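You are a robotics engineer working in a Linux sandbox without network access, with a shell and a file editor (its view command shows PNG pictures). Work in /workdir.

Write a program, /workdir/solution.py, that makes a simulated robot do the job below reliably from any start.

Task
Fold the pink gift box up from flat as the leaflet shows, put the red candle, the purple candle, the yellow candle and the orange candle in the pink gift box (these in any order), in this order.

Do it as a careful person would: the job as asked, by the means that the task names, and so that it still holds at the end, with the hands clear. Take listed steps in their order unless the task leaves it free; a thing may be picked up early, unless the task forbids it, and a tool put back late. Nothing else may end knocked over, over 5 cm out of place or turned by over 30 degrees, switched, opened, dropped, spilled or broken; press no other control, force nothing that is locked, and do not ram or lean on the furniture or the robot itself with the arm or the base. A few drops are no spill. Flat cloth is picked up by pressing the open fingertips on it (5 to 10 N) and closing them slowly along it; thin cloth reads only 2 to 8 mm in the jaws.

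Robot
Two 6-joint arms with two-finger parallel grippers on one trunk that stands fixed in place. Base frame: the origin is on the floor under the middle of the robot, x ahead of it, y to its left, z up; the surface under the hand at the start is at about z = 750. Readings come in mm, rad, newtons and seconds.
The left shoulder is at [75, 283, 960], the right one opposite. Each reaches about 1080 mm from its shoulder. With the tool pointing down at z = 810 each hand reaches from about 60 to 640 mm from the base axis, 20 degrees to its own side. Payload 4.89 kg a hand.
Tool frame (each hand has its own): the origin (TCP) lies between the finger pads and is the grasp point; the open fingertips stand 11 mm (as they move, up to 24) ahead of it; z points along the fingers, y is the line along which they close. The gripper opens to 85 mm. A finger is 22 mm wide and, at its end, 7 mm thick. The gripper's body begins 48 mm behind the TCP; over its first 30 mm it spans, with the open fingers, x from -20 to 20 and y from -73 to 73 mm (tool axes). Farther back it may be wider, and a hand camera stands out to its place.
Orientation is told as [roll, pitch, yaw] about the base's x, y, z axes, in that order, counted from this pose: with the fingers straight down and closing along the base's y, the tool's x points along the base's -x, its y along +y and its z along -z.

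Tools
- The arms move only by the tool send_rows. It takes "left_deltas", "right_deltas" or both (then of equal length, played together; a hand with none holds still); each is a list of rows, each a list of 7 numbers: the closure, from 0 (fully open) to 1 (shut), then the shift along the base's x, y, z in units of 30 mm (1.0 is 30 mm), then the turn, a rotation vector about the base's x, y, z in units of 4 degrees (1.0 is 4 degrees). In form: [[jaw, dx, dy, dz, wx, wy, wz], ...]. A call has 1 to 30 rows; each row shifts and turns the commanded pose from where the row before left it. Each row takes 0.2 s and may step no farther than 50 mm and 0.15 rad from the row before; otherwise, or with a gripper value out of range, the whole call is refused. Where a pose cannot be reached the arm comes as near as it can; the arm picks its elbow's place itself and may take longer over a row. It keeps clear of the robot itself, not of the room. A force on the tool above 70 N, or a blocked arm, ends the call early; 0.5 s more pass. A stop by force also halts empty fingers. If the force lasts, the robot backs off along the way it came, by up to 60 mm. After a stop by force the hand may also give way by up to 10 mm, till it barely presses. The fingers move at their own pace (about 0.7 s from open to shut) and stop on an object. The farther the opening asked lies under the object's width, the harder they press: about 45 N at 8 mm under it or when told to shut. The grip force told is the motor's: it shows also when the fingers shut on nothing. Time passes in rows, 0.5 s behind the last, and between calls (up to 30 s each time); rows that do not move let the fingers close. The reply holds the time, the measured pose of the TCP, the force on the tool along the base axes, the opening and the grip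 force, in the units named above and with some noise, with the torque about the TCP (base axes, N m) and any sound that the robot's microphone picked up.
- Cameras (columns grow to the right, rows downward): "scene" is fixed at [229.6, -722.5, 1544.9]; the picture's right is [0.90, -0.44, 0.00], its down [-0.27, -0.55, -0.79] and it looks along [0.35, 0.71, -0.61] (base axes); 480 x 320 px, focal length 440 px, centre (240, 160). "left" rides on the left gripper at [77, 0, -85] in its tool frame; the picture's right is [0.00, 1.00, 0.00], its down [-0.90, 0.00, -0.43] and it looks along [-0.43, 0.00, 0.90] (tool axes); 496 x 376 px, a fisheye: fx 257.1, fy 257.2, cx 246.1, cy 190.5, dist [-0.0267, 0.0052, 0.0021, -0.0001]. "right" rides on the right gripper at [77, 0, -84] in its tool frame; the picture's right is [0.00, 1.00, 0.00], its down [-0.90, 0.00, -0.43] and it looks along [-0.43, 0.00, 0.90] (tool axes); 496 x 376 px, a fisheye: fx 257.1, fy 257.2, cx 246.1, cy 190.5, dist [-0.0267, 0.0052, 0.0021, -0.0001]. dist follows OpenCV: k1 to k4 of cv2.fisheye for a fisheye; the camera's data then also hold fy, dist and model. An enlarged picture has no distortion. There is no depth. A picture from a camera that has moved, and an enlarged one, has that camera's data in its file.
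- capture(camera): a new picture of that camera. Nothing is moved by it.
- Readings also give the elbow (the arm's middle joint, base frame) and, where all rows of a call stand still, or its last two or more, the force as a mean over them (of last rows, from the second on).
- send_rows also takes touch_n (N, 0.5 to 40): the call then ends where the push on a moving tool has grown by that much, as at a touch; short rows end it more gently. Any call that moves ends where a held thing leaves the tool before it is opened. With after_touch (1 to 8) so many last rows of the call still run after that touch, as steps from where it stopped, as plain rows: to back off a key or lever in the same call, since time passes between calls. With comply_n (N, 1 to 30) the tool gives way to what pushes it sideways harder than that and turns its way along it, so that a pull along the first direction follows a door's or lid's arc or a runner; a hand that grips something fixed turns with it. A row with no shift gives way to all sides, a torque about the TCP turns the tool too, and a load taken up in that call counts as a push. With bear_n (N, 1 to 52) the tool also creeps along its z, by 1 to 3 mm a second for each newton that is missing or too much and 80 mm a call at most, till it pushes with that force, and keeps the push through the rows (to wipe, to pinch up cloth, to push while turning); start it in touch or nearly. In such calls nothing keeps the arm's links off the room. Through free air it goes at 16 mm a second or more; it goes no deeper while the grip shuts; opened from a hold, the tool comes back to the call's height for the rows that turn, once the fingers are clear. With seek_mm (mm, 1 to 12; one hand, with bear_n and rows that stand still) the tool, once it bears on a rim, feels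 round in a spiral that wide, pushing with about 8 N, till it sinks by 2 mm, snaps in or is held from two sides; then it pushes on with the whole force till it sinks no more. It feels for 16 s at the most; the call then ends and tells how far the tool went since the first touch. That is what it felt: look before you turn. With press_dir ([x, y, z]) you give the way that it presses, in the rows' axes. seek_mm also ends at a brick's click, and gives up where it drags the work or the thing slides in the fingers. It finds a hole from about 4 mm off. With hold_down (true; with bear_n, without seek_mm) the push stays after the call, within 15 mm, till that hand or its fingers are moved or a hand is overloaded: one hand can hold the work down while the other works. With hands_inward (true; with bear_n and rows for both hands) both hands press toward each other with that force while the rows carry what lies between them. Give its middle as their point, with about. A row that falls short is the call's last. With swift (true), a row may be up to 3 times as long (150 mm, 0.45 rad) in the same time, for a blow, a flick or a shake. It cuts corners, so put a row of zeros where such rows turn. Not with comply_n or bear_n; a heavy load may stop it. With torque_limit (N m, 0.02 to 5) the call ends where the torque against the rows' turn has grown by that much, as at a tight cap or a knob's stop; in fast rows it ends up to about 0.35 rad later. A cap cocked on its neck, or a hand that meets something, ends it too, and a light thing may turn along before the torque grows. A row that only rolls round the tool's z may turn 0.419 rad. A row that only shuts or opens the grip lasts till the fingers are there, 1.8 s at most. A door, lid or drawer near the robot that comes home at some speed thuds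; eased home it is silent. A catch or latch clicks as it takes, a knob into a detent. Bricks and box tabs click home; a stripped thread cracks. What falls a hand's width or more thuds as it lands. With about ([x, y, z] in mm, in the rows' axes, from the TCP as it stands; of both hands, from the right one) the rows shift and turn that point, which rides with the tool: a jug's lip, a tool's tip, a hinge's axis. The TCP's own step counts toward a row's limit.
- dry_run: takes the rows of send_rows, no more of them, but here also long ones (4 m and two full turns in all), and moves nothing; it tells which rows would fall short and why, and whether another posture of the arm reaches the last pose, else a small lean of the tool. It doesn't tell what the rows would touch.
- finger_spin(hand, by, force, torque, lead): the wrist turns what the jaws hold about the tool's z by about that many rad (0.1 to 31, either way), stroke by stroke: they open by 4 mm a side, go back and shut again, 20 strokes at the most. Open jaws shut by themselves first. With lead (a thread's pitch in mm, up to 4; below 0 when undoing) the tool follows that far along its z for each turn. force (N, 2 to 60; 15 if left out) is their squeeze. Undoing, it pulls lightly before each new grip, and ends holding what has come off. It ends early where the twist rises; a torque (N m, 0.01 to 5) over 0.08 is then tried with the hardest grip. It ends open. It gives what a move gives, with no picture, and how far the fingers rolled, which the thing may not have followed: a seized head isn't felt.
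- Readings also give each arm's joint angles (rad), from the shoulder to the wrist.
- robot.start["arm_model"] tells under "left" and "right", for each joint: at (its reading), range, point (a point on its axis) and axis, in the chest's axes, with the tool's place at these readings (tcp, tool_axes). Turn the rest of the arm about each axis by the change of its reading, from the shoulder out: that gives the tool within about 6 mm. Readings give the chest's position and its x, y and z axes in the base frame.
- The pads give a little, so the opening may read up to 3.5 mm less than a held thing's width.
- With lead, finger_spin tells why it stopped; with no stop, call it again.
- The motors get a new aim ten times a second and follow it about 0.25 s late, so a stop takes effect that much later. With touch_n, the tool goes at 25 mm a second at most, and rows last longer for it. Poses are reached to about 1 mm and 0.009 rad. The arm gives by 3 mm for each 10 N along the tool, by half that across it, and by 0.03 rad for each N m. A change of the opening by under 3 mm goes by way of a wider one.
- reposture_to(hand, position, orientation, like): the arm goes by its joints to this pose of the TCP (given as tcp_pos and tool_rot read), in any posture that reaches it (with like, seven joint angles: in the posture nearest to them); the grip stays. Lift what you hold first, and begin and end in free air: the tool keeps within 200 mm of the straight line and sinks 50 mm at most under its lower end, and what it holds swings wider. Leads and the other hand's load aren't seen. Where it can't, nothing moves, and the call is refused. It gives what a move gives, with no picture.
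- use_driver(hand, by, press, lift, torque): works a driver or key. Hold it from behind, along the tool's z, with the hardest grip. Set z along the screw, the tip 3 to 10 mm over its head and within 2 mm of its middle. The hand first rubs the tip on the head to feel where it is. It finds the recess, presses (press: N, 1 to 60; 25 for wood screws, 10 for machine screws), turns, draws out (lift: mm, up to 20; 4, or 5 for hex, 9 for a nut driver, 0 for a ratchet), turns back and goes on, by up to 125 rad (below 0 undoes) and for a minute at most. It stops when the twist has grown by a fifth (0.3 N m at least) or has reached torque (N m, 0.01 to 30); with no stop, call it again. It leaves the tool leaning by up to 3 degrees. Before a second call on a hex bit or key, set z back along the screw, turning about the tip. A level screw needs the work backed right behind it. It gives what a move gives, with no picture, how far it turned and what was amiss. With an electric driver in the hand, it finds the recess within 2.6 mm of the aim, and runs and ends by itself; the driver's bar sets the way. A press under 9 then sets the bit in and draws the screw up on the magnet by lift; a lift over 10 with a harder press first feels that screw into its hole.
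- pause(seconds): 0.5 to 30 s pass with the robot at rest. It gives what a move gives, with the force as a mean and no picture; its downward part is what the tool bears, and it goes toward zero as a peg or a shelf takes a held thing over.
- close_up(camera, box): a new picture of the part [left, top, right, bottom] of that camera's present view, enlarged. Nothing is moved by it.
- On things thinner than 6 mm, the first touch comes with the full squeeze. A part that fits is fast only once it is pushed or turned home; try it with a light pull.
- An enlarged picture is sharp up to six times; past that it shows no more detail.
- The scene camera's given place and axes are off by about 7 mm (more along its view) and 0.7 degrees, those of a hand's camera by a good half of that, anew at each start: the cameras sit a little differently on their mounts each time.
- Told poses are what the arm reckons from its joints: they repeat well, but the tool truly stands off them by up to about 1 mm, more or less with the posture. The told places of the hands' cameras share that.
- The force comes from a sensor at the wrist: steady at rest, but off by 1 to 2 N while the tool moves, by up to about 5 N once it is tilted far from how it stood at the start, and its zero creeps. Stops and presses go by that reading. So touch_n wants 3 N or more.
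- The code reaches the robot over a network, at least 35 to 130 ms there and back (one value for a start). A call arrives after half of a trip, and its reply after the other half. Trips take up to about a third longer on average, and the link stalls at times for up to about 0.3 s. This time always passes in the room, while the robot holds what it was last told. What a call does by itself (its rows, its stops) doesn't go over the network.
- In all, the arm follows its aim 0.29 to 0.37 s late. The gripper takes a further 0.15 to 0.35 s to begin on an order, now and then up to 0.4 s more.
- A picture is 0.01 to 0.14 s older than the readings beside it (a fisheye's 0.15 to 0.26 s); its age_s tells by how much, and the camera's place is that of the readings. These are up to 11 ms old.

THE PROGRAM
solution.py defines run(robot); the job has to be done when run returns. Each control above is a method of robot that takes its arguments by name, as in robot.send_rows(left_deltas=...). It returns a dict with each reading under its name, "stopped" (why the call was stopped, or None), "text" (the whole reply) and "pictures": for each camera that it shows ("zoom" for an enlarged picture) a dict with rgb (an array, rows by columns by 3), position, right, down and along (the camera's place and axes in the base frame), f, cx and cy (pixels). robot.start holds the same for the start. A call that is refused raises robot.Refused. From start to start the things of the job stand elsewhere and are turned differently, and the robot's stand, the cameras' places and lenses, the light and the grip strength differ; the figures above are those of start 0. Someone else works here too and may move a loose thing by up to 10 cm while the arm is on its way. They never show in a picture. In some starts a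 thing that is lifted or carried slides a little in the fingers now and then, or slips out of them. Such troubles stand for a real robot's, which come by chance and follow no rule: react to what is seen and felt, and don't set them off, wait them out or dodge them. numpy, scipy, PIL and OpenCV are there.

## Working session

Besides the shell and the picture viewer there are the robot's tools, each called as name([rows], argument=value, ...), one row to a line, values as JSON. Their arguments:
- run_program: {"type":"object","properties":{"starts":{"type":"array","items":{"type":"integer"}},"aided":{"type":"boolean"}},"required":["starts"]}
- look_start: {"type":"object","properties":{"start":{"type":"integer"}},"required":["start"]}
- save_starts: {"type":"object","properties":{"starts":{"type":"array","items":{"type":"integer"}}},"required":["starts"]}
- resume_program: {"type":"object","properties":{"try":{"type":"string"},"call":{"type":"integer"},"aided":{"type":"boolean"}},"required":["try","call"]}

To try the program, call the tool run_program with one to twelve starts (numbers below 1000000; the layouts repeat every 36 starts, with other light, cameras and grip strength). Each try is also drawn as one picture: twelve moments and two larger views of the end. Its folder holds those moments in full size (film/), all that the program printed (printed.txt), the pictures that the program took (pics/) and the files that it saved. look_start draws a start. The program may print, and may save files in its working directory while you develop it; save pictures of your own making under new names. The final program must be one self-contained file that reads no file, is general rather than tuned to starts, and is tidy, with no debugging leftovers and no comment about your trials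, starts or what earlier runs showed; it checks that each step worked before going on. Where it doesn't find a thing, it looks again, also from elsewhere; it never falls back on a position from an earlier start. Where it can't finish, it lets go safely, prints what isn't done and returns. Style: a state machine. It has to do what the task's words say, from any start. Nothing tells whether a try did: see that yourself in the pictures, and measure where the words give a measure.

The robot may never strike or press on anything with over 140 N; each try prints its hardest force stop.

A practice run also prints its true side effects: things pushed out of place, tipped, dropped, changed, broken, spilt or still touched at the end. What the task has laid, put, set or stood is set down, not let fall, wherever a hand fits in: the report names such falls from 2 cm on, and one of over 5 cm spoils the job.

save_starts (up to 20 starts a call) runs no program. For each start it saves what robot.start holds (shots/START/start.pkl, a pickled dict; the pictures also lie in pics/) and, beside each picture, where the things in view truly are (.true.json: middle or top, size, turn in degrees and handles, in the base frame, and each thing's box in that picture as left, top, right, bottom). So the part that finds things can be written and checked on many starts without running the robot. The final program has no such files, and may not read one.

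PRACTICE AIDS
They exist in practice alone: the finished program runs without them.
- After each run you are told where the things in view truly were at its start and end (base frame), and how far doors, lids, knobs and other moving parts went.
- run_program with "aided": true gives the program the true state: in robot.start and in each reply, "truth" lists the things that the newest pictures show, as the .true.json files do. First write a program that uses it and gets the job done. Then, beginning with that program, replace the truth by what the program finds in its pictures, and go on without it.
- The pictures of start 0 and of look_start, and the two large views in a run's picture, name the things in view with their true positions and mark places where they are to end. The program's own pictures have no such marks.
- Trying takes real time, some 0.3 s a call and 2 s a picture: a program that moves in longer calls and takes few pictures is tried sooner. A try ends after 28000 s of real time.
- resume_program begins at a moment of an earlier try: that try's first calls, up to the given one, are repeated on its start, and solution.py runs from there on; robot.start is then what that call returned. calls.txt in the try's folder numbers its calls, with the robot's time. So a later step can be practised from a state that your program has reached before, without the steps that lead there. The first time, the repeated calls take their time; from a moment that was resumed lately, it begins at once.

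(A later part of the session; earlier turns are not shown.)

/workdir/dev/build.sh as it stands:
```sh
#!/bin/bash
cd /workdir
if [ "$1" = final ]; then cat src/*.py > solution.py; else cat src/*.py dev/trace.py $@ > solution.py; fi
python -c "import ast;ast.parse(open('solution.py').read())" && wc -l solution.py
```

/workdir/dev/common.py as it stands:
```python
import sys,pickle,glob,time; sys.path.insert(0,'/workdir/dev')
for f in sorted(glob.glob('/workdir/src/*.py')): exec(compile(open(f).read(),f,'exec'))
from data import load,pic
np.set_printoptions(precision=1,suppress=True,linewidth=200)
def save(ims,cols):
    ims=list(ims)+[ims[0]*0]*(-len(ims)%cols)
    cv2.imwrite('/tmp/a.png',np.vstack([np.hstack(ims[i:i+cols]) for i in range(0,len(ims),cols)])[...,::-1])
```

```bash
cd /workdir && cat src/f_plan.py
```

```text
# ------------------------------------------------------------------ planning

AMPLE = 22.0
UNREACHABLE = -60.0

Stance = namedtuple("Stance", "clearance part pin choices shapes")
Plan = namedtuple("Plan", "way grip stance after")
Transfer = namedtuple("Transfer", "score arm grip goal")


class Room:
    """What stands round the work, and how much room it leaves an arm."""

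    def __init__(self, desk, leaflet):
        self.desk, self.leaflet = desk, leaflet
        self.candles = {}

    def area(self):
        """A grid on the part of the desk where the box and the candles can be."""
        return self.desk.out(grid(np.arange(-120, 560, 4), np.arange(-DESK_WIDTH - 100, 40, 4)))

    def furniture_gap(self, points):
        """The distance of points from the wall, the leaflet and the things beside the desk."""
        local = self.desk.into(points)
        sheet = self.leaflet.into(points) @ rotation(LEAFLET_LEAN * Y)
        half = LEAFLET_WIDTH / 2 + 10
        return np.min([-local[..., 1],
                       cuboid_gap(sheet, (0, -half, -200), (300, half, LEAFLET_LENGTH)),
                       cuboid_gap(local, (-20, -1500, -99), (900, -DESK_WIDTH - 110, 110)),
                       cuboid_gap(local, (450, -1500, -99), (900, -560, 60))], 0)

    def clearance(self, shape, box=None, folding=None, candles=()):
        """For each pose the least gap; fingers may come nearer to card and candles."""
        gaps = [self.furniture_gap(shape.centres) + 4]
        if box is not None:
            gaps.append(box.gap(box.standing(folding), shape.centres) + 12)
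        gaps += [candle_gap(shape.centres, foot) + 12 for foot in candles]
        table = (shape.centres[..., 2] - TABLE - shape.radii)[:, 2 * len(Arm.FINGER):].min(1)
        gap = np.minimum((np.min(gaps, 0) - shape.radii).min(1), table)
        return np.where(shape.reachable, np.minimum(gap, AMPLE), UNREACHABLE)


def candle_gap(points, foot):
    aside = norm((points - foot)[..., :2]) - CANDLE_R
    above = points[..., 2] - foot[..., 2] - CANDLE_H
    return np.hypot(np.maximum(aside, 0), np.maximum(above, 0)) + np.minimum(np.maximum(aside, above), 0)


def into_places(places, points):
    """Points in each of many frames that are given as rows (x, y, yaw)."""
    c, s = cos(places[..., 2:]), sin(places[..., 2:])
    dx, dy = points[:, 0] - places[..., :1], points[:, 1] - places[..., 1:2]
    return np.stack([c * dx + s * dy, c * dy - s * dx, 0 * dx], -1)


def out_of_places(places, points):
    c, s = cos(places[..., 2:]), sin(places[..., 2:])
    x = places[..., :1] + c * points[:, 0] - s * points[:, 1]
    y = places[..., 1:2] + s * points[:, 0] + c * points[:, 1]
    return np.stack([x, y, TABLE + 0 * x], -1)


def sweep_gap(box, way, points):
    """How near the card comes to each point while the box passes these places."""
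    local = into_places(way, points)
    return np.min([cuboid_gap(local, (*low[:2], -99), (*high[:2], 99))
                   for low, high in box.footprint()], 0).min(-2)


def place_of(frame):
    return np.array([*frame.origin[:2], frame.yaw])


class Planner:
    """Chooses where the box lies and how the hands stand, for the most clearance."""

    def __init__(self, room, worker, holder):
        self.room, self.worker, self.holder = room, worker, holder

    # -------------------------------------------------------------- the two hands on the box

    def pins(self, box, spots, cameras, folding=None):
        """The holder's poses that fit, with their shape and clearance."""
        pins = [pin_pose(box.frame.at(*spot), camera, lean)
                for spot, camera, lean in product(spots, cameras, (20, 27, 35))
                if self.room.desk.into(box.frame.at(*spot))[0] > 40]
        if not pins:
            return []
        gap = np.minimum(self.room.clearance(self.holder.shape(pins), box, folding),
                         self.room.clearance(self.holder.shape([p.at_height(HOVER) for p in pins])))
        return [(pin, g - 0.02 * pin.lean) for pin, g in zip(pins, gap) if g > 4]

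    def option_gaps(self, pin_shape, options):
        """The clearance of each of the worker's options (lists of poses) for each pin."""
        table = np.full((len(pin_shape.centres), len(options)), UNREACHABLE)
        for i, poses in enumerate(options):
            shape = self.worker.shape(poses)
            own = self.room.clearance(shape).min()
            if own > 0 and self.room.desk.into(poses[0].tip)[0] > -250:
                table[:, i] = np.minimum(shape_gap(pin_shape, shape).min(1), own)
        return table

    def on_table(self, point):
        return self.room.desk.into(point)[0] > 12

    def wall_stance(self, box, side):
        home = self.holder.home(box.frame.origin)
        spots = [(u, side * v) for u in (-60, -30, 0, 30, 60) for v in (-8, 6)]
        pins = self.pins(box, spots, home + np.array([0, 15, -15, 35, -35, 60, -60]), side)
        if not pins:
            return None
        pin_shape = self.holder.shape([pin for pin, _ in pins])
        pin_u = box.frame.into([pin.tip for pin, _ in pins])[:, :1]
        us = np.array([-60, -45, -30, -15, 0, 15, 30, 45, 60])
        hinges = [box.wall_hinge(side, u) for u in us]
        stances = []
        for camera in (hinges[0].yaw, hinges[0].yaw + 180):
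            lifts = [[beside(h, x, z, camera) for x, z in ((60, 0), (60, HOVER), (32, 33))]
                     for h in hinges]
            bends = [wall_upright(h, camera)[::7] + wall_over(h, camera, (90, 120, 156))
                     + [beside(h, 5, HOVER, camera)] for h in hinges]
            # The first push has to pass near the pin, or the box turns about it.
            lever = abs(us - pin_u)
            lift = self.option_gaps(pin_shape, lifts) - 0.05 * lever - 3 * np.maximum(lever - 32, 0)
            lift[:, [not self.on_table(poses[0].tip) for poses in lifts]] = UNREACHABLE
            bend = self.option_gaps(pin_shape, bends) - 0.02 * abs(us)
            gaps = np.array([lift.max(1), bend.max(1), [g for _, g in pins]])
            total = gaps.min(0) + 0.05 * (gaps.mean(0) - gaps.min(0))
            best = total.argmax()
            i, j = lift[best].argmax(), bend[best].argmax()
            pin = pins[best][0]
            stances.append(Stance(total[best], ("wall", side), pin, (camera, us[i], us[j]),
                                  (self.holder.shape([pin]), self.worker.shape(lifts[i] + bends[j]))))
        return max(stances, key=lambda s: s.clearance)

    def end_stance(self, box, end):
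        hinge = box.end_hinge(end)
        if not self.on_table(hinge.at(FLAP + 10)):
            return None
        spots = [(-end * u, v) for u in (15, 30, 45) for v in (0, -15, 15)]
        pins = self.pins(box, spots, hinge.yaw + 180 + np.array([0, 15, -15, 30, -30, 45, -45]))
        if not pins:
            return None
        across = (hinge.yaw + 90, hinge.yaw - 90)
        parts = [{camera: ear_sweep(box, end, side, camera, (-40, 20, 90, 150))
                  + [p.at_height(HOVER) for p in ear_sweep(box, end, side, camera, (-40, 90))]
                  + wall_nudge(box, end, side, camera)
                  for camera in across} for side in SIGNS]
        parts.append({(camera, twist): [beside(hinge, FLAP + 7, z, camera) for z in (0, HOVER)]
                      + flap_upright(hinge, camera)[6::6] + flap_regrip(hinge, camera, twist)[:15:3]
                      + flap_over(hinge, camera + twist)[1::3] + flap_over(hinge, camera + twist)[-1:]
                      for camera in (hinge.yaw, hinge.yaw + 180) for twist in (90, -90)})
        pin_shape = self.holder.shape([pin for pin, _ in pins])
        tables = [self.option_gaps(pin_shape, list(part.values())) for part in parts]
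        gaps = np.array([table.max(1) for table in tables] + [[g for _, g in pins]])
        total = gaps.min(0) + 0.05 * (gaps.mean(0) - gaps.min(0))
        best = total.argmax()
        choices = [list(part)[table[best].argmax()] for part, table in zip(parts, tables)]
        poses = [pose for part, choice in zip(parts, choices) for pose in part[choice]]
        pin = pins[best][0]
        return Stance(total[best], ("end", end), pin, choices,
                      (self.holder.shape([pin]), self.worker.shape(poses)))

    def stance(self, box):
        """The best way to make the next fold with the box where it is."""
        if len(box.raised) < 2:
            stances = [self.wall_stance(box, side) for side in SIGNS if side not in box.raised]
        else:
            stances = [self.end_stance(box, end) for end in self.open_ends(box)]
        return max(filter(None, stances), key=lambda s: s.clearance, default=None)

    @staticmethod
    def open_ends(box):
        """The ends that may be next; one that was begun comes first."""
        ends = [end for end in SIGNS if end not in box.closed]
        return [end for end in ends if any(e == end for e, _ in box.tucked)] or ends

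    # -------------------------------------------------------------- moving the box

    def promising(self, box, places):
        """A quick test of places: the hands reach, and the edge to lift is free."""
        centres = out_of_places(places, np.zeros((1, 3)))[:, 0]
        if len(box.raised) < 2:
            edges = [(0, side * (HALF_V + WALL + 18), 0) for side in SIGNS if side not in box.raised]
        else:
            edges = [(end * (HALF_U + FLAP + 18), 0, 0) for end in self.open_ends(box)]
        edges = out_of_places(places, np.array(edges))
        away = (self.holder.distance(edges) - self.holder.distance(centres)[:, None]) \
            / norm(edges - centres[:, None])
        free = ((self.room.furniture_gap(edges) > 25) & (self.worker.distance(edges) < 890)
                & (self.room.desk.into(edges)[..., 0] > 12) & (away > (0.6 if len(box.raised) > 1 else -2)))
        return free.any(1) & (self.holder.distance(centres) < 1075)

    def ways(self, box):
        """Ways to move the box, as rows of places, and what each costs."""
        desk, here = self.room.desk, place_of(box.frame)
        centres = desk.out(grid(np.arange(95, 300, 20), np.arange(-520, -210, 25))).reshape(-1, 3)
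        turns = np.arange(-210, 211, 10) if box.raised else [0]
        changes = np.array([(*(c[:2] - here[:2]), turn) for c in centres for turn in turns])
        changes = changes[self.promising(box, here + changes)]
        steady = np.linspace(0, 1, 17)
        early, late = np.minimum(2 * steady, 1), np.maximum(2 * steady - 1, 0)
        timings = ((steady, steady), (early, late), (late, early)) if box.raised else ((steady, steady),)
        ways = np.concatenate([here + changes[:, None] * np.column_stack([shift, shift, turn])
                               for shift, turn in timings])
        changes = ways[:, -1] - here
        cost = 60 + (0.4 if box.raised else 1.2) * norm(changes[:, :2]) + 0.3 * abs(changes[:, 2])
        corners = out_of_places(ways, box.corners())
        gap = np.minimum(-self.room.leaflet.into(corners)[..., 0], -desk.into(corners)[..., 1]).min(2)
        cost += 8 * np.maximum(30 - gap[:, 4:].min(1), 0)
        cost += 2 * np.maximum(125 - desk.into(out_of_places(ways[:, -1], np.zeros((1, 3))))[:, 0, 0], 0)
        candles = np.array(list(self.room.candles.values())).reshape(-1, 3)
        cost += 70 * (sweep_gap(box, ways, candles) < CANDLE_R + 10).sum(1)
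        usable = gap.min(1) > np.minimum(gap[:, 0] - 1, 12)
        order = np.argsort(cost[usable])
        return ways[usable][order], cost[usable][order]

    def drag_grip(self, box, way):
        """The best wall and camera side for moving the box along a way."""
        options = []
        for side, camera in product(box.raised, (0, 180)):
            poses = [wall_grip(box.placed(Frame(p, p[2])), side, camera, 40) for p in way]
            poses += [poses[0].at_height(HOVER), poses[-1].at_height(HOVER)]
            options.append((self.room.clearance(self.worker.shape(poses)).min(), (side, camera)))
        return max(options, default=(AMPLE, None))

    def next_fold(self, box, restless=True):
        """Where to put the box for its next fold, how to get it there and how to stand."""
        def shortfall(clearance):
            return 14 * (AMPLE - 3 - min(clearance, AMPLE - 3)) + (1e4 if clearance < 4 else 0)

        stance = self.stance(box)
        best, least = (place_of(box.frame)[None], None, stance), shortfall(stance.clearance if stance else 0)
        tried = {}
        for way, cost in zip(*self.ways(box)) if least > (60 if restless else 1e4) else ():
            if cost >= least or len(tried) > (120 if least < 1e4 else 700):
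                break
            clearance, grip = self.drag_grip(box, way)
            if cost + shortfall(clearance) >= least:
                continue
            key = tuple(np.round(way[-1] % (1e5, 1e5, 360)))
            if key not in tried:
                tried[key] = self.stance(box.placed(Frame(way[-1], way[-1, 2])))
            stance = tried[key]
            if stance and cost + shortfall(min(clearance, stance.clearance)) < least:
                best, least = (way, grip, stance), cost + shortfall(min(clearance, stance.clearance))
        if least >= 1e4:
            return None
        way, _, stance = best
        after = box.placed(Frame(way[-1], way[-1, 2]))
        kind, sign = stance.part
        if kind == "wall":
            after = after.with_more(raised=sign)
        else:
            after = after.with_more(closed=sign).with_more(tucked=(sign, 1)).with_more(tucked=(sign, -1))
        return Plan(*best, after)

    def all_folds(self, box):
        """The box and its plan before each fold that is left, as far as one is found."""
        steps = []
        while len(box.closed) < 2:
            plan = self.next_fold(box)
            if plan is None:
                break
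            steps.append((box, plan))
            box = plan.after
        return steps

    @staticmethod
    def room_for_candles(box, plan, feet):
        """How far candles at these places keep from the card and the hands during a plan."""
        gaps = [sweep_gap(box, plan.way, feet) - CANDLE_R]
        for shape in plan.stance.shapes:
            low = shape.centres[..., 2] - shape.radii < TABLE + CANDLE_H + 20
            radii = np.broadcast_to(shape.radii, low.shape)[low]
            gaps.append((candle_gap(shape.centres[low], feet[:, None]) - radii).min(1) - 4)
        return np.min(gaps, 0)

    # -------------------------------------------------------------- candles

    def grip_scores(self, arm, poses, box, candles, other):
        """The clearance of each pose, both down at the table and over it."""
        gaps = []
        for shape in (arm.shape(poses), arm.shape([p.shifted(35 * Z) for p in poses]),
                      arm.shape([p.shifted(HOVER * Z) for p in poses])):
            gaps += [self.room.clearance(shape, box, candles=candles), shape_gap(shape, other)[:, 0] - 15]
        return np.min(gaps, 0) - [0.006 * abs(wrap(p.camera - arm.home(p.tcp))) for p in poses]

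    def transfer(self, colour, box, goals, merits, resting):
        """The best hand, grip and goal for carrying a candle to one of several places."""
        foot = self.room.candles[colour]
        others = [f for name, f in self.room.candles.items() if name != colour]
        cameras = box.frame.yaw + np.arange(0, 360, 15)
        options = []
        if not len(goals):
            return None
        for arm, other in ((self.worker, self.holder), (self.holder, self.worker)):
            rest = other.shape([resting[other.name]])
            for lean in (0, 15, -15, 30, -30, 42, -42, 50, -50):
                cost = 0.12 * abs(lean) + (arm is self.holder)
                if options and AMPLE + max(merits) - cost < max(o.score for o in options):
                    break
                grips = [candle_grip(foot, camera, lean, 72) for camera in cameras]
                taking = self.grip_scores(arm, grips, box, others, rest)
                if taking.max() < 9:
                    continue
                sets = [candle_grip(goal, camera, lean, 58) for goal in goals for camera in cameras]
                setting = self.grip_scores(arm, sets, box, others, rest)
                scores = np.minimum(setting, taking.max()) + np.repeat(merits, len(cameras)) - cost
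                scores += 0.05 * setting
                scores[setting < 9] = -np.inf
                if scores.max() > -np.inf:
                    options.append(Transfer(scores.max(), arm, grips[taking.argmax()], sets[scores.argmax()]))
        return max(options, key=lambda o: o.score, default=None)

    def parking(self, colour, box, steps):
        """Free places on the desk for a candle, and how good each is."""
        desk, foot = self.room.desk, self.room.candles[colour]
        spots = desk.out(grid(np.arange(45, 440, 22), np.arange(45 - DESK_WIDTH, -50, 22))).reshape(-1, 3)
        free = [self.room.furniture_gap(spots) - 25, sweep_gap(box, place_of(box.frame)[None], spots) - 30]
        free += [norm(spots - f) - 70 for name, f in self.room.candles.items() if name != colour]
        free += [self.room_for_candles(*step, spots) for step in steps[:1]]
        free = np.min(free, 0)
        later = np.min([free] + [self.room_for_candles(*step, spots) for step in steps[1:]], 0)
        merits = (0.5 * np.clip(later, 0, 35) - 0.012 * norm(spots - foot)
                  - 0.12 * np.maximum(self.worker.distance(spots) - 860, 0))
        order = [i for i in np.argsort(-merits) if free[i] > 14]
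        chosen = []
        for i in order:
            if len(chosen) < 24 and all(norm(spots[i] - spots[j]) > 40 for j in chosen):
                chosen.append(i)
        return spots[chosen], merits[chosen]

    def seats(self, colour, box):
        """Free places in the box for a candle, and how good each is."""
        local = grid(np.linspace(-56, 56, 9), np.linspace(-31, 31, 5)).reshape(-1, 3) + CARD * Z
        spots = box.frame.out(local)
        # A diamond leaves the fingers most room, if its two middle places are filled first.
        merits = np.max([merit - 0.6 * norm(abs(local[:, :2]) - seat)
                         for merit, seat in ((9, (0, 31)), (0, (56, 0)))], 0)
        free = np.min([norm((spots - f)[:, :2]) for name, f in self.room.candles.items() if name != colour]
                      + [np.full(len(spots), 99.0)], 0) - 2 * CANDLE_R
        merits += np.minimum(free, 9)
        best = [i for i in np.argsort(-merits) if free[i] > 3][:20]
        return spots[best], merits[best]

    # -------------------------------------------------------------- getting about

    def resting_pose(self, arm):
        """A pose near the arm's base that leaves the desk to the other arm."""
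        poses = [Pose(arm.base + radius * heading(angle) + 60 * Z, angle + 180, 0, 0)
                 for radius in (330, 380, 430) for angle in arm.inward * np.arange(-40, 50, 10)]
        shape = arm.shape(poses)
        room = (self.room.furniture_gap(shape.centres) - shape.radii).min(1)
        away = norm((shape.centres[:, :26] - self.room.desk.at(170, -DESK_WIDTH / 2))[..., :2]).min(1)
        return poses[np.argmax(np.minimum(away, 520) + 10 * np.minimum(room, 40) + 1e3 * shape.reachable)]

    def kept_low(self, arm, poses, box, colour, other):
        """A carrying route, lowered wherever nothing stands under it."""
        others = [f for name, f in self.room.candles.items() if name != colour]
        low = [pose.shifted(-52 * Z) for pose in poses]
        shape, points = arm.shape(low), np.array([pose.tip for pose in low])
        gaps = [self.room.clearance(shape, box, candles=others), shape_gap(shape, other)[:, 0],
                box.gap(box.standing(), points) - 2 * CANDLE_R]
        gaps += [norm((points - foot)[:, :2]) - 3 * CANDLE_R for foot in others]
        free = np.pad(np.min(gaps, 0) > AMPLE - 3, 1, mode="edge")
        free = free[:-2] & free[1:-1] & free[2:]
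        return [down if fits else up for down, up, fits in zip(low, poses, free)]

    def free_gaps(self, arm, poses, other):
        shape = arm.shape(poses)
        return np.minimum(self.room.clearance(shape), shape_gap(shape, other).min(1))

    def view(self, arm, point, cameras, height, aside, other):
        """A pose from which the hand's camera, so far aside, looks down on a point."""
        offsets = [0 * X] + [r * heading(a) for r in (50, 100, 160) for a in range(0, 360, 45)]
        options = [(fingertips(point + offset + height * Z + (aside - 77) * heading(camera), camera),
                    0.04 * norm(offset) + 0.5 * i)
                   for i, camera in enumerate(cameras) for offset in offsets]
        gaps = self.free_gaps(arm, [pose for pose, _ in options], other)
        return options[np.argmax(gaps - [cost for _, cost in options])][0]

    def route(self, arm, start, goal, other):
        """Poses from one free pose to another that keep clear of the room and the other arm."""
        needed = min(self.free_gaps(arm, [start, goal], other).min() - 2, AMPLE - 4)
        turn = wrap(goal.camera - start.camera)
        offsets = [0 * X] + [r * heading(a) for r in (90, 200) for a in range(0, 360, 45)]
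        vias = [start.tcp + share * (goal.tcp - start.tcp) + offset + rise * Z
                for share, offset, rise in product((0.5, 0, 1), offsets, (0, 110))]
        options = [(norm(via - start.tcp) + norm(goal.tcp - via) + 2 * abs(turn) + 60 * abs(share - 0.5),
                    via, turn, share)
                   for via, turn, share in product(vias, (turn, turn - 360 * np.sign(turn)), (0.5, 0, 1))]
        best, most = None, min(needed, 2.0)
        for _, via, turn, share in sorted(options, key=lambda o: o[0]):
            middle = Pose(via, start.camera + share * turn, start.lean + share * (goal.lean - start.lean),
                          goal.opening)
            poses = swing(start, middle) + swing(middle, goal._replace(camera=start.camera + turn))
            clearance = self.free_gaps(arm, poses, other).min()
            if clearance >= needed:
                return poses
            if clearance > most:
                best, most = poses, clearance
        if best is None:
            raise Setback("no free way for the %s arm" % arm.name)
        return best
```

```bash
cd /workdir && cat /tmp/v1.py; python /tmp/v1.py; cat dev/trace.py; dev/build.sh
```

```text
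exec(open('/workdir/dev/common.py').read())
R='/workdir/runs/042_start14/'
st=pickle.load(open(R+'state_274.pkl','rb')); F=lambda p:Frame(p,p[2]); room=Room(F(st['desk']),F(st['leaflet']))
P=Picture(pic(R+'pics/324_right.png'),st['mounts']['right']).classify(room.desk)
print(find_candle(P,'red',room.area()), room.desk.into(P.position), P.project(st['candles']['red']+20*Z))
pal=np.array([(128,128,128),(200,190,160),(255,170,190),(160,90,90),(255,0,0),(130,0,200),(255,220,0),(255,120,0),(150,110,40),(0,200,200),(0,0,0)],np.uint8)
save([P.data['rgb'],pal[P.labels]],2)
(array([1092.4, -241. ,  750. ]), np.float64(0.7523773941792944)) [389.5 -76.4 227.2] [249.1 254.8]


# ---- development tracing
import time as _time, pickle as _pickle
np.set_printoptions(precision=1, suppress=True, linewidth=220)
_T = {}
_CK = [0.0]
def _truth(r):
    _CK[0] = r.get('clock') or _CK[0]
    for t in r.get('truth') or []:
        o = _T.get(t['name'])
        if o and 'centre' in t and (t['name'].endswith('candle') or t['name'] == 'pink gift box') and norm(np.subtract(o['centre'], t['centre'])) > 12:
            _log('  MOVED', t['name'], np.subtract(t['centre'], o['centre']), 'since t%.0f' % o['clock'])
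    for t in r.get('truth') or []: _T[t['name'].replace('pink gift box ', '')] = dict(t, clock=_CK[0])
def _ang():
    if 'pink gift box' not in _T: return ''
    sh = lambda n: ''.join(w[0] for w in n.split())
    return ' '.join('%s=%g' % (sh(n), round(t['now'])) for n, t in sorted(_T.items()) if 'now' in t and abs(t['now']) > 1.5)
_LOG = open('log.txt', 'w')
def _log(*a): print(*a, file=_LOG, flush=True)
_take = Hands.take
_N = [0]
def take(self, r):
    _N[0] += 1; _truth(r); out = _take(self, r)
    if 'left_tcp_pos' in r and 'pictures' in r and not r['pictures'] or 'left_tcp_pos' in r:
        import sys; f = sys._getframe(1); names = []
        while f and len(names) < 5:
            if f.f_code.co_name not in ('move', 'go', 'wrapped', 'run', 'inner', '<module>'): names.append('%s:%d' % (f.f_code.co_name, f.f_lineno))
            f = f.f_back
        w = _J[0].worker.name if _J else 'left'; h = 'right' if w == 'left' else 'left'
        loc = _J[0].box.frame.into(self.position(w)) if _J else ''
        _log('   #%d t%.1f %s' % (_N[0], r['clock'], '<'.join(names[:3])), 'W', loc, self.force(w), 'w%.1f' % self.width(w), 'H', self.force(h), _ang(), r.get('heard') or '', ('STOP ' + r['stopped']) if r.get('stopped') else '')
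    for l in (r.get('text') or '').split('\n'):
        if 'out of reach' in l or 'short' in l or 'clear' in l: _log('   !!', l[:250])
    return out
Hands.take = take
_J = []
def _wrap(name):
    fn = getattr(Job, name)
    def wrapped(self, *a, **k):
        if not _J: _J.append(self)
        t = _time.time(); _log('STATE', name, '#%d' % _N[0], 't%.0f' % self.hands.reply['clock'])
        _pickle.dump({k: (tuple(v) if k == 'box' else v) for k, v in dict(box=self.box._replace(frame=place_of(self.box.frame)), desk=place_of(self.room.desk), leaflet=place_of(self.room.leaflet), candles=self.room.candles, mounts=self.mounts, packed=self.packed).items()}, open('state_%d.pkl' % _N[0], 'wb'))
        r = fn(self, *a, **k)
        if name == 'decide' and self.steps and r.__name__ not in ('pack', 'search'):
            p = self.steps[0][1]; s = p.stance
            _log('  plan', s.part, 'c%.0f' % s.clearance, 'move', p.way[-1] - p.way[0], p.grip, 'pin', self.box.placed(Frame(p.way[-1], p.way[-1, 2])).frame.into(s.pin.tip), 'cam %.0f lean %d' % (wrap(s.pin.camera - p.way[-1, 2]), s.pin.lean), np.round(s.choices[1:] if s.part[0] == 'wall' else []), 'real %.1f' % (_time.time() - t))
        return r
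    wrapped.__name__ = name
    setattr(Job, name, wrapped)
for _n in 'survey look search decide clear slide drag pin fold_wall fold_ears fold_flap pack recover finish'.split(): _wrap(_n)
_locate = Job.locate
def locate(self, pictures, box, calibrate=False):
    r = _locate(self, pictures, box, calibrate); b = _T.get('pink gift box')
    if r:
        e = ('err %s %.1f' % (r[0].frame.into(b['centre'])[:2], wrap(b['yaw'] - r[0].frame.yaw, 180)) + ' age %.0f' % (self.hands.reply['clock'] - b['clock'])) if b else ''
        _log('  locate', sorted(box.raised), sorted(box.tucked), sorted(box.closed), place_of(r[0].frame), 'ang', np.array(list(r[1].values())), 'n', _A[0], 'score %.0f' % card_score(pictures, r[0]), e, self.mounts[self.worker.name].round(2).tolist() if calibrate else '')
    else: _log('  locate failed', _A[0])
    return r
Job.locate = locate
_confirm = Job.confirm_box
def confirm_box(self, hand):
    global card_score
    cs = card_score; got = []
    card_score = lambda *a: got.append(cs(*a)) or got[-1]
    try: _confirm(self, hand)
    finally:
        card_score = cs; _log('  confirm', got, '%.2f' % (got[0] / got[1]) if len(got) > 1 and got[1] else '')
Job.confirm_box = confirm_box
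_A = [0]; _fit = fit_box
def fit_box(*a, **k):
    r = _fit(*a, **k); _A[0] = r[3]; return r
_note = Job.note_candles
def note_candles(self, picture):
    _note(self, picture)
    _log('  candles', ' '.join('%s%s%s' % (c[0], self.room.desk.into(f)[:2].round(), ('e%.0f' % norm((f - _T[c + ' candle']['centre'])[:2])) if c + ' candle' in _T else '') for c, f in self.room.candles.items()))
Job.note_candles = note_candles
_print = print
def print(*a, **k):
    _print(*a, **k)
    if 'file' not in k: _print('PRINT', *a, file=_LOG, flush=True)
def run(robot):
    _truth(robot.start); t = _time.time(); j = Job(robot); _J.append(j)
    _log('worker', j.worker.name, 'desk', place_of(j.room.desk), 'rest', {h: p.tcp for h, p in j.resting.items()})
    j.run(); print('t', j.hands.reply['clock'], 'real %.0f' % (_time.time() - t))
1818 solution.py
```

run_program(starts=[14,17,9,15,18,34], aided=true)

```text
start 14: the program ran to its end; ended at 1222 s after 547 calls; force stops 0; side effects: none; picture: runs/045_start14/film.png
truly, at the start (base frame, mm): pink gift box middle [718.0, -355.0, 751.0], turned 54.0 degrees; red candle middle [1091.0, -240.0, 769.0], turned -24.0 degrees; pink gift box inside top [715.0, -353.0, 753.0], turned 54.0 degrees; purple candle middle [943.0, -284.0, 769.0], turned 174.0 degrees; yellow candle middle [488.0, -454.0, 769.0], turned -11.0 degrees; orange candle middle [424.0, -509.0, 769.0], turned -44.0 degrees; green t-shirt middle [379.0, -695.0, 781.0], its own corners (two of the hem, then the upper outer ends) [[335.0, -699.0, 752.0], [384.0, -666.0, 751.0], [416.0, -612.0, 751.0], [370.0, -755.0, 751.0]], the middle of its top edge [438.0, -664.0, 769.0], 20% lying open; pink gift box left inner wall middle [610.0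, -505.0, 751.0], turned to 0.0 degrees (shut 90.0, open 0.0); pink gift box left wall top middle [627.0, -481.0, 751.0], turned to 0.0 degrees (shut 90.0, open 0.0); pink gift box left back ear middle [571.0, -403.0, 751.0], turned to 0.0 degrees (shut 90.0, open 0.0); pink gift box right back ear middle [716.0, -201.0, 751.0], turned to 0.0 degrees (shut 90.0, open 0.0); pink gift box left outer wall middle [645.0, -457.0, 751.0], turned to 0.0 degrees (shut 90.0, open 0.0); pink gift box back wall middle [642.0, -301.0, 751.0], turned to 0.0 degrees (shut 90.0, open 0.0); pink gift box left front ear middle [719.0, -510.0, 751.0], turned to 0.0 degrees (shut 90.0, open 0.0); pink gift box right outer wall middle [791.0, -254.0, 751.0], turned to 0.0 degrees (shut 90.0, open 0.0); pink gift box right wall top middle [808.0, -230.0, 751.0], turned to 0.0 degrees (shut 90.0, open 0.0)
truly, at the end (base frame, mm): pink gift box middle [690.0, -327.0, 751.0], turned 4.0 degrees; red candle middle [1101.0, -252.0, 769.0], turned -29.0 degrees; pink gift box inside top [690.0, -323.0, 753.0], turned 4.0 degrees; purple candle middle [694.0, -360.0, 772.0], turned -106.0 degrees; yellow candle middle [687.0, -296.0, 772.0], turned 79.0 degrees; orange candle middle [635.0, -332.0, 772.0], turned -14.0 degrees; green t-shirt middle [379.0, -695.0, 781.0], its own corners (two of the hem, then the upper outer ends) [[335.0, -699.0, 752.0], [384.0, -666.0, 751.0], [416.0, -612.0, 751.0], [370.0, -755.0, 751.0]], the middle of its top edge [438.0, -664.0, 769.0], 20% lying open
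truly, parts that move: pink gift box left inner wall turns from 90 (shut) to 0 (open) degrees: 0 at the start, 0 to 108.3 on the way, 90.8 at the end; pink gift box left wall top turns from 90 (shut) to 0 (open) degrees: 0 at the start, 0 to 98.2 on the way, 88.4 at the end; pink gift box left back ear turns from 90 (shut) to 0 (open) degrees: 0 at the start, -47.7 to 142.2 on the way, 89.6 at the end; pink gift box right back ear turns from 90 (shut) to 0 (open) degrees: 0 at the start, -47.7 to 144.4 on the way, 89.6 at the end; pink gift box left outer wall turns from 90 (shut) to 0 (open) degrees: 0 at the start, 0 to 90.5 on the way, 89.4 at the end; pink gift box back wall turns from 90 (shut) to 0 (open) degrees: 0 at the start, 0 to 151.6 on the way, 89.2 at the end; pink gift box left front ear turns from 90 (shut) to 0 (open) degrees: 0 at the start, -27.9 to 140.5 on the way, 89.5 at the end; pink gift box right outer wall turns from 90 (shut) to 0 (open) degrees: 0 at the start, 0 to 90.5 on the way, 89.4 at the end
setback in pack: the box has been moved
setback in pack: the box has been moved
setback in pack: the box has been moved
setback in pack: the box has been moved
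setback in pack: the box has been moved
setback in pack: the box has been moved
setback in pack: the box has been moved
setback in pack: the box has been moved
setback in pack: the box has been moved
setback in pack: the box has been moved
setback in pack: the box has been moved
setback in pack: the box has been moved
setback in pack: the box has been moved
setback in pack: the box has been moved
setback in pack: no free way for the right arm
not done: the red candle is not in the box
t 1222.0 real 1885

start 17: the program ran to its end; ended at 1100 s after 478 calls; force stops 0; side effects: none; picture: runs/045_start17/film.png
truly, at the start (base frame, mm): pink gift box middle [773.0, -295.0, 751.0], turned -119.0 degrees; red candle middle [1094.0, -236.0, 769.0], turned -105.0 degrees; pink gift box inside top [776.0, -297.0, 753.0], turned -119.0 degrees; purple candle middle [1018.0, -278.0, 769.0], turned -136.0 degrees; yellow candle middle [576.0, -356.0, 769.0], turned -132.0 degrees; orange candle middle [572.0, -626.0, 769.0], turned -33.0 degrees; green t-shirt middle [414.0, -731.0, 781.0], its own corners (two of the hem, then the upper outer ends) [[370.0, -735.0, 752.0], [419.0, -701.0, 751.0], [452.0, -647.0, 751.0], [406.0, -790.0, 751.0]], the middle of its top edge [473.0, -699.0, 769.0], 20% lying open; pink gift box right inner wall middle [684.0, -456.0, 751.0], turned to 0.0 degrees (shut 90.0, open 0.0); pink gift box left front ear middle [752.0, -141.0, 751.0], turned to 0.0 degrees (shut 90.0, open 0.0); pink gift box right wall top middle [698.0, -430.0, 751.0], turned to 0.0 degrees (shut 90.0, open 0.0); pink gift box right front ear middle [632.0, -360.0, 751.0], turned to 0.0 degrees (shut 90.0, open 0.0); pink gift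 box right outer wall middle [713.0, -404.0, 751.0], turned to 0.0 degrees (shut 90.0, open 0.0); pink gift box left inner wall middle [861.0, -133.0, 751.0], turned to 0.0 degrees (shut 90.0, open 0.0); pink gift box left wall top middle [847.0, -159.0, 751.0], turned to 0.0 degrees (shut 90.0, open 0.0); pink gift box left outer wall middle [833.0, -185.0, 751.0], turned to 0.0 degrees (shut 90.0, open 0.0); pink gift box right back ear middle [793.0, -448.0, 751.0], turned to 0.0 degrees (shut 90.0, open 0.0)
truly, at the end (base frame, mm): pink gift box middle [758.0, -298.0, 751.0], turned 142.0 degrees; red candle middle [804.0, -329.0, 772.0], turned -163.0 degrees; pink gift box inside top [756.0, -302.0, 753.0], turned 142.0 degrees; purple candle middle [737.0, -325.0, 772.0], turned -90.0 degrees; yellow candle middle [777.0, -273.0, 772.0], turned -100.0 degrees; orange candle middle [714.0, -266.0, 772.0], turned -33.0 degrees; green t-shirt middle [414.0, -731.0, 781.0], its own corners (two of the hem, then the upper outer ends) [[370.0, -735.0, 752.0], [419.0, -701.0, 751.0], [452.0, -647.0, 751.0], [406.0, -790.0, 751.0]], the middle of its top edge [473.0, -699.0, 769.0], 20% lying open
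truly, parts that move: pink gift box right inner wall turns from 90 (shut) to 0 (open) degrees: 0 at the start, 0 to 108.4 on the way, 89.7 at the end; pink gift box left front ear turns from 90 (shut) to 0 (open) degrees: 0 at the start, -39 to 145.2 on the way, 89.6 at the end; pink gift box right wall top turns from 90 (shut) to 0 (open) degrees: 0 at the start, 0 to 98.1 on the way, 89.5 at the end; pink gift box right front ear turns from 90 (shut) to 0 (open) degrees: 0 at the start, -39 to 142.4 on the way, 89.6 at the end; pink gift box right outer wall turns from 90 (shut) to 0 (open) degrees: 0 at the start, 0 to 90.5 on the way, 89.4 at the end; pink gift box left inner wall turns from 90 (shut) to 0 (open) degrees: 0 at the start, 0 to 109.1 on the way, 86.8 at the end; pink gift box left wall top turns from 90 (shut) to 0 (open) degrees: 0 at the start, 0 to 98.8 on the way, 92.5 at the end; pink gift box left outer wall turns from 90 (shut) to 0 (open) degrees: 0 at the start, 0 to 90.5 on the way, 89.5 at the end
setback in pack: the box has been moved
setback in pack: the box has been moved
setback in pack: the box has been moved
setback in pack: the box has been moved
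setback in pack: the box has been moved
setback in pack: the box has been moved
setback in pack: the box has been moved
setback in pack: the box has been moved
setback in pack: the box has been moved
setback in pack: the box has been moved
done
t 1100.2 real 1854

start 9: the program ran to its end; ended at 653 s after 247 calls; force stops 0; side effects: none; picture: runs/045_start9/film.png
truly, at the start (base frame, mm): pink gift box middle [640.0, 218.0, 751.0], turned -140.0 degrees; red candle middle [718.0, 435.0, 769.0], turned 179.0 degrees; pink gift box inside top [643.0, 215.0, 753.0], turned -140.0 degrees; purple candle middle [592.0, 433.0, 769.0], turned -50.0 degrees; yellow candle middle [586.0, -109.0, 769.0], turned 140.0 degrees; orange candle middle [794.0, -101.0, 769.0], turned -79.0 degrees; pink gift box right front ear middle [486.0, 210.0, 751.0], turned to 0.0 degrees (shut 90.0, open 0.0); pink gift box front wall middle [581.0, 290.0, 751.0], turned to 0.0 degrees (shut 90.0, open 0.0); pink gift box right back ear middle [603.0, 68.0, 751.0], turned to 0.0 degrees (shut 90.0, open 0.0); pink gift box left front ear middle [678.0, 368.0, 751.0], turned to 0.0 degrees (shut 90.0, open 0.0); pink gift box right outer wall middle [544.0, 139.0, 751.0], turned to 0.0 degrees (shut 90.0, open 0.0); pink gift box right inner wall middle [498.0, 101.0, 751.0], turned to 0.0 degrees (shut 90.0, open 0.0); pink gift box right wall top middle [521.0, 120.0, 751.0], turned to 0.0 degrees (shut 90.0, open 0.0); green t-shirt middle [659.0, -324.0, 781.0], its own corners (two of the hem, then the upper outer ends) [[631.0, -358.0, 752.0], [642.0, -300.0, 751.0], [627.0, -238.0, 751.0], [696.0, -372.0, 751.0]], the middle of its top edge [679.0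, -260.0, 769.0], 20% lying open; pink gift box left outer wall middle [737.0, 298.0, 751.0], turned to 0.0 degrees (shut 90.0, open 0.0); pink gift box back wall middle [700.0, 147.0, 751.0], turned to 0.0 degrees (shut 90.0, open 0.0)
truly, at the end (base frame, mm): pink gift box middle [640.0, 200.0, 751.0], turned -11.0 degrees; red candle middle [635.0, 172.0, 772.0], turned 45.0 degrees; pink gift box inside top [641.0, 204.0, 753.0], turned -11.0 degrees; purple candle middle [645.0, 228.0, 772.0], turned -51.0 degrees; yellow candle middle [586.0, 212.0, 772.0], turned 155.0 degrees; orange candle middle [695.0, 191.0, 772.0], turned -64.0 degrees; pink gift box left wall top middle [546.0, 218.0, 805.0], turned to 88.4 degrees (shut 90.0, open 0.0); pink gift box left outer wall middle [543.0, 219.0, 778.0], turned to 89.4 degrees (shut 90.0, open 0.0); pink gift box left inner wall middle [550.0, 217.0, 779.0], turned to 90.8 degrees (shut 90.0, open 0.0); pink gift box left back ear middle [554.0, 256.0, 779.0], turned to 89.5 degrees (shut 90.0, open 0.0); pink gift box front wall middle [628.0, 135.0, 778.0], turned to 89.4 degrees (shut 90.0, open 0.0); pink gift box back wall middle [653.0, 268.0, 778.0], turned to 86.0 degrees (shut 90.0, open 0.0)
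truly, parts that move: pink gift box right front ear turns from 90 (shut) to 0 (open) degrees: 0 at the start, -41 to 145.8 on the way, 89.6 at the end; pink gift box front wall turns from 90 (shut) to 0 (open) degrees: 0 at the start, 0 to 149.9 on the way, 89.4 at the end; pink gift box right back ear turns from 90 (shut) to 0 (open) degrees: 0 at the start, -38 to 145.2 on the way, 89.5 at the end; pink gift box left front ear turns from 90 (shut) to 0 (open) degrees: 0 at the start, -41 to 142.2 on the way, 89.6 at the end; pink gift box right outer wall turns from 90 (shut) to 0 (open) degrees: 0 at the start, 0 to 90 on the way, 89.4 at the end; pink gift box right inner wall turns from 90 (shut) to 0 (open) degrees: 0 at the start, 0 to 108 on the way, 90.8 at the end; pink gift box right wall top turns from 90 (shut) to 0 (open) degrees: 0 at the start, 0 to 98.6 on the way, 88.4 at the end; pink gift box left outer wall turns from 90 (shut) to 0 (open) degrees: 0 at the start, 0 to 90.5 on the way, 89.4 at the end
done
t 653.2 real 1101

start 15: the program ran to its end; ended at 644 s after 255 calls; force stops 0; side effects: none; picture: runs/045_start15/film.png
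truly, at the start (base frame, mm): pink gift box middle [694.0, 160.0, 751.0], turned 108.0 degrees; red candle middle [565.0, 456.0, 769.0], turned 149.0 degrees; pink gift box inside top [690.0, 159.0, 753.0], turned 108.0 degrees; purple candle middle [733.0, 462.0, 769.0], turned -145.0 degrees; yellow candle middle [782.0, -169.0, 769.0], turned -103.0 degrees; orange candle middle [516.0, -15.0, 769.0], turned 79.0 degrees; pink gift box left back ear middle [646.0, 13.0, 751.0], turned to 0.0 degrees (shut 90.0, open 0.0); green t-shirt middle [659.0, -324.0, 781.0], its own corners (two of the hem, then the upper outer ends) [[631.0, -358.0, 752.0], [642.0, -300.0, 751.0], [627.0, -238.0, 751.0], [696.0, -372.0, 751.0]], the middle of its top edge [679.0, -260.0, 769.0], 20% lying open; pink gift box left inner wall middle [752.0, -14.0, 751.0], turned to 0.0 degrees (shut 90.0, open 0.0); pink gift box right inner wall middle [635.0, 335.0, 751.0], turned to 0.0 degrees (shut 90.0, open 0.0); pink gift box left wall top middle [743.0, 13.0, 751.0], turned to 0.0 degrees (shut 90.0, open 0.0); pink gift box right back ear middle [567.0, 249.0, 751.0], turned to 0.0 degrees (shut 90.0, open 0.0); pink gift box right wall top middle [645.0, 307.0, 751.0], turned to 0.0 degrees (shut 90.0, open 0.0); pink gift box left outer wall middle [733.0, 42.0, 751.0], turned to 0.0 degrees (shut 90.0, open 0.0); pink gift box right outer wall middle [654.0, 279.0, 751.0], turned to 0.0 degrees (shut 90.0, open 0.0); pink gift box back wall middle [605.0, 131.0, 751.0], turned to 0.0 degrees (shut 90.0, open 0.0)
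truly, at the end (base frame, mm): pink gift box middle [586.0, 149.0, 751.0], turned 177.0 degrees; red candle middle [587.0, 182.0, 772.0], turned -167.0 degrees; pink gift box inside top [586.0, 145.0, 753.0], turned 177.0 degrees; purple candle middle [640.0, 143.0, 772.0], turned 154.0 degrees; yellow candle middle [528.0, 152.0, 772.0], turned -103.0 degrees; orange candle middle [585.0, 115.0, 772.0], turned 50.0 degrees; pink gift box right wall top middle [491.0, 153.0, 805.0], turned to 88.2 degrees (shut 90.0, open 0.0); pink gift box right front ear middle [493.0, 192.0, 779.0], turned to 89.5 degrees (shut 90.0, open 0.0); pink gift box right outer wall middle [487.0, 153.0, 778.0], turned to 89.4 degrees (shut 90.0, open 0.0); pink gift box right inner wall middle [495.0, 153.0, 779.0], turned to 91.0 degrees (shut 90.0, open 0.0); pink gift box front wall middle [589.0, 217.0, 778.0], turned to 85.9 degrees (shut 90.0, open 0.0); pink gift box back wall middle [583.0, 82.0, 778.0], turned to 89.2 degrees (shut 90.0, open 0.0); pink gift box left wall top middle [681.0, 144.0, 805.0], turned to 89.9 degrees (shut 90.0, open 0.0); pink gift box left inner wall middle [677.0, 144.0, 778.0], turned to 89.4 degrees (shut 90.0, open 0.0); pink gift box left front ear middle [683.0, 183.0, 779.0], turned to 89.5 degrees (shut 90.0, open 0.0); pink gift box left outer wall middle [684.0, 144.0, 778.0], turned to 89.4 degrees (shut 90.0, open 0.0)
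truly, parts that move: pink gift box left back ear turns from 90 (shut) to 0 (open) degrees: 0 at the start, -48.9 to 145.2 on the way, 89.6 at the end; pink gift box left inner wall turns from 90 (shut) to 0 (open) degrees: 0 at the start, 0 to 109 on the way, 89.4 at the end; pink gift box right inner wall turns from 90 (shut) to 0 (open) degrees: 0 at the start, 0 to 108.4 on the way, 91 at the end; pink gift box left wall top turns from 90 (shut) to 0 (open) degrees: 0 at the start, 0 to 98.1 on the way, 89.9 at the end; pink gift box right back ear turns from 90 (shut) to 0 (open) degrees: 0 at the start, -48.9 to 143.2 on the way, 89.6 at the end; pink gift box right wall top turns from 90 (shut) to 0 (open) degrees: 0 at the start, 0 to 98.1 on the way, 88.2 at the end; pink gift box left outer wall turns from 90 (shut) to 0 (open) degrees: 0 at the start, 0 to 90.5 on the way, 89.4 at the end; pink gift box right outer wall turns from 90 (shut) to 0 (open) degrees: 0 at the start, 0 to 90.5 on the way, 89.4 at the end
done
t 643.6 real 1081

start 18: the program ran to its end; ended at 947 s after 369 calls; force stops 0; side effects: none; picture: runs/045_start18/film.png
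truly, at the start (base frame, mm): pink gift box middle [720.0, 367.0, 751.0], turned 88.0 degrees; red candle middle [575.0, 497.0, 769.0], turned 51.0 degrees; pink gift box inside top [716.0, 368.0, 753.0], turned 88.0 degrees; purple candle middle [645.0, 599.0, 769.0], turned -143.0 degrees; yellow candle middle [524.0, 25.0, 769.0], turned 133.0 degrees; orange candle middle [614.0, 174.0, 769.0], turned -152.0 degrees; pink gift box right back ear middle [633.0, 496.0, 751.0], turned to 0.0 degrees (shut 90.0, open 0.0); green t-shirt middle [660.0, -224.0, 781.0], its own corners (two of the hem, then the upper outer ends) [[631.0, -258.0, 752.0], [642.0, -200.0, 751.0], [627.0, -138.0, 751.0], [696.0, -272.0, 751.0]], the middle of its top edge [679.0, -160.0, 769.0], 20% lying open; pink gift box back wall middle [627.0, 371.0, 751.0], turned to 0.0 degrees (shut 90.0, open 0.0); pink gift box left inner wall middle [712.0, 183.0, 751.0], turned to 0.0 degrees (shut 90.0, open 0.0); pink gift box right inner wall middle [727.0, 552.0, 751.0], turned to 0.0 degrees (shut 90.0, open 0.0); pink gift box right wall top middle [726.0, 522.0, 751.0], turned to 0.0 degrees (shut 90.0, open 0.0); pink gift box right outer wall middle [725.0, 492.0, 751.0], turned to 0.0 degrees (shut 90.0, open 0.0); pink gift box left back ear middle [623.0, 247.0, 751.0], turned to 0.0 degrees (shut 90.0, open 0.0); pink gift box left wall top middle [713.0, 213.0, 751.0], turned to 0.0 degrees (shut 90.0, open 0.0); pink gift box left outer wall middle [715.0, 243.0, 751.0], turned to 0.0 degrees (shut 90.0, open 0.0)
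truly, at the end (base frame, mm): pink gift box middle [723.0, 243.0, 751.0], turned -81.0 degrees; red candle middle [731.0, 188.0, 772.0], turned -28.0 degrees; pink gift box inside top [727.0, 243.0, 753.0], turned -81.0 degrees; purple candle middle [713.0, 298.0, 772.0], turned 142.0 degrees; yellow candle middle [691.0, 237.0, 772.0], turned 163.0 degrees; orange candle middle [753.0, 249.0, 772.0], turned -169.0 degrees; pink gift box left front ear middle [669.0, 330.0, 779.0], turned to 89.5 degrees (shut 90.0, open 0.0); pink gift box left wall top middle [708.0, 337.0, 804.0], turned to 94.4 degrees (shut 90.0, open 0.0)
truly, parts that move: pink gift box right back ear turns from 90 (shut) to 0 (open) degrees: 0 at the start, -43.9 to 144.2 on the way, 89.6 at the end; pink gift box back wall turns from 90 (shut) to 0 (open) degrees: 0 at the start, 0 to 150.6 on the way, 89.3 at the end; pink gift box left inner wall turns from 90 (shut) to 0 (open) degrees: 0 at the start, 0 to 108.7 on the way, 84.8 at the end; pink gift box right inner wall turns from 90 (shut) to 0 (open) degrees: 0 at the start, 0 to 108.8 on the way, 91.5 at the end; pink gift box right wall top turns from 90 (shut) to 0 (open) degrees: 0 at the start, 0 to 98 on the way, 87.7 at the end; pink gift box right outer wall turns from 90 (shut) to 0 (open) degrees: 0 at the start, 0 to 90.5 on the way, 89.4 at the end; pink gift box left back ear turns from 90 (shut) to 0 (open) degrees: 0 at the start, -43.9 to 148.3 on the way, 89.6 at the end; pink gift box left wall top turns from 90 (shut) to 0 (open) degrees: 0 at the start, 0 to 94.7 on the way, 94.4 at the end
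done
t 947.0 real 1589

start 34: the program ran to its end; ended at 735 s after 283 calls; force stops 0; side effects: none; picture: runs/045_start34/film.png
truly, at the start (base frame, mm): pink gift box middle [769.0, 160.0, 751.0], turned 89.0 degrees; red candle middle [654.0, 438.0, 769.0], turned 165.0 degrees; pink gift box inside top [765.0, 160.0, 753.0], turned 89.0 degrees; purple candle middle [816.0, 487.0, 769.0], turned -125.0 degrees; yellow candle middle [605.0, 73.0, 769.0], turned 20.0 degrees; orange candle middle [731.0, -93.0, 769.0], turned -37.0 degrees; pink gift box left back ear middle [674.0, 38.0, 751.0], turned to 0.0 degrees (shut 90.0, open 0.0); pink gift box left inner wall middle [765.0, -24.0, 751.0], turned to 0.0 degrees (shut 90.0, open 0.0); pink gift box left wall top middle [765.0, 5.0, 751.0], turned to 0.0 degrees (shut 90.0, open 0.0); pink gift box left outer wall middle [766.0, 35.0, 751.0], turned to 0.0 degrees (shut 90.0, open 0.0); pink gift box back wall middle [676.0, 162.0, 751.0], turned to 0.0 degrees (shut 90.0, open 0.0); pink gift box left front ear middle [858.0, 33.0, 751.0], turned to 0.0 degrees (shut 90.0, open 0.0); green t-shirt middle [709.0, -324.0, 781.0], its own corners (two of the hem, then the upper outer ends) [[681.0, -358.0, 752.0], [692.0, -300.0, 751.0], [677.0, -238.0, 751.0], [746.0, -372.0, 751.0]], the middle of its top edge [729.0, -260.0, 769.0], 20% lying open; pink gift box front wall middle [862.0, 158.0, 751.0], turned to 0.0 degrees (shut 90.0, open 0.0); pink gift box right back ear middle [680.0, 286.0, 751.0], turned to 0.0 degrees (shut 90.0, open 0.0); pink gift box right outer wall middle [772.0, 285.0, 751.0], turned to 0.0 degrees (shut 90.0, open 0.0)
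truly, at the end (base frame, mm): pink gift box middle [655.0, 173.0, 751.0], turned 168.0 degrees; red candle middle [649.0, 140.0, 772.0], turned 14.0 degrees; pink gift box inside top [654.0, 169.0, 753.0], turned 168.0 degrees; purple candle middle [711.0, 166.0, 772.0], turned 130.0 degrees; yellow candle middle [663.0, 205.0, 772.0], turned -38.0 degrees; orange candle middle [601.0, 187.0, 772.0], turned -21.0 degrees; pink gift box right wall top middle [562.0, 192.0, 805.0], turned to 88.2 degrees (shut 90.0, open 0.0); pink gift box right outer wall middle [558.0, 193.0, 778.0], turned to 89.4 degrees (shut 90.0, open 0.0); pink gift box right inner wall middle [565.0, 191.0, 779.0], turned to 91.1 degrees (shut 90.0, open 0.0); pink gift box back wall middle [641.0, 107.0, 778.0], turned to 89.4 degrees (shut 90.0, open 0.0); pink gift box front wall middle [669.0, 240.0, 778.0], turned to 86.0 degrees (shut 90.0, open 0.0)
truly, parts that move: pink gift box left back ear turns from 90 (shut) to 0 (open) degrees: 0 at the start, -52.2 to 143.9 on the way, 89.6 at the end; pink gift box left inner wall turns from 90 (shut) to 0 (open) degrees: 0 at the start, 0 to 108.4 on the way, 91.1 at the end; pink gift box left wall top turns from 90 (shut) to 0 (open) degrees: 0 at the start, 0 to 98.2 on the way, 88.1 at the end; pink gift box left outer wall turns from 90 (shut) to 0 (open) degrees: 0 at the start, 0 to 90.5 on the way, 89.4 at the end; pink gift box back wall turns from 90 (shut) to 0 (open) degrees: 0 at the start, 0 to 152.9 on the way, 89.4 at the end; pink gift box left front ear turns from 90 (shut) to 0 (open) degrees: 0 at the start, -27.9 to 143.3 on the way, 89.5 at the end; pink gift box front wall turns from 90 (shut) to 0 (open) degrees: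 0 at the start, 0 to 146.7 on the way, 86 at the end; pink gift box right back ear turns from 90 (shut) to 0 (open) degrees: 0 at the start, -52.2 to 144 on the way, 89.6 at the end
done
t 734.6 real 1222
```

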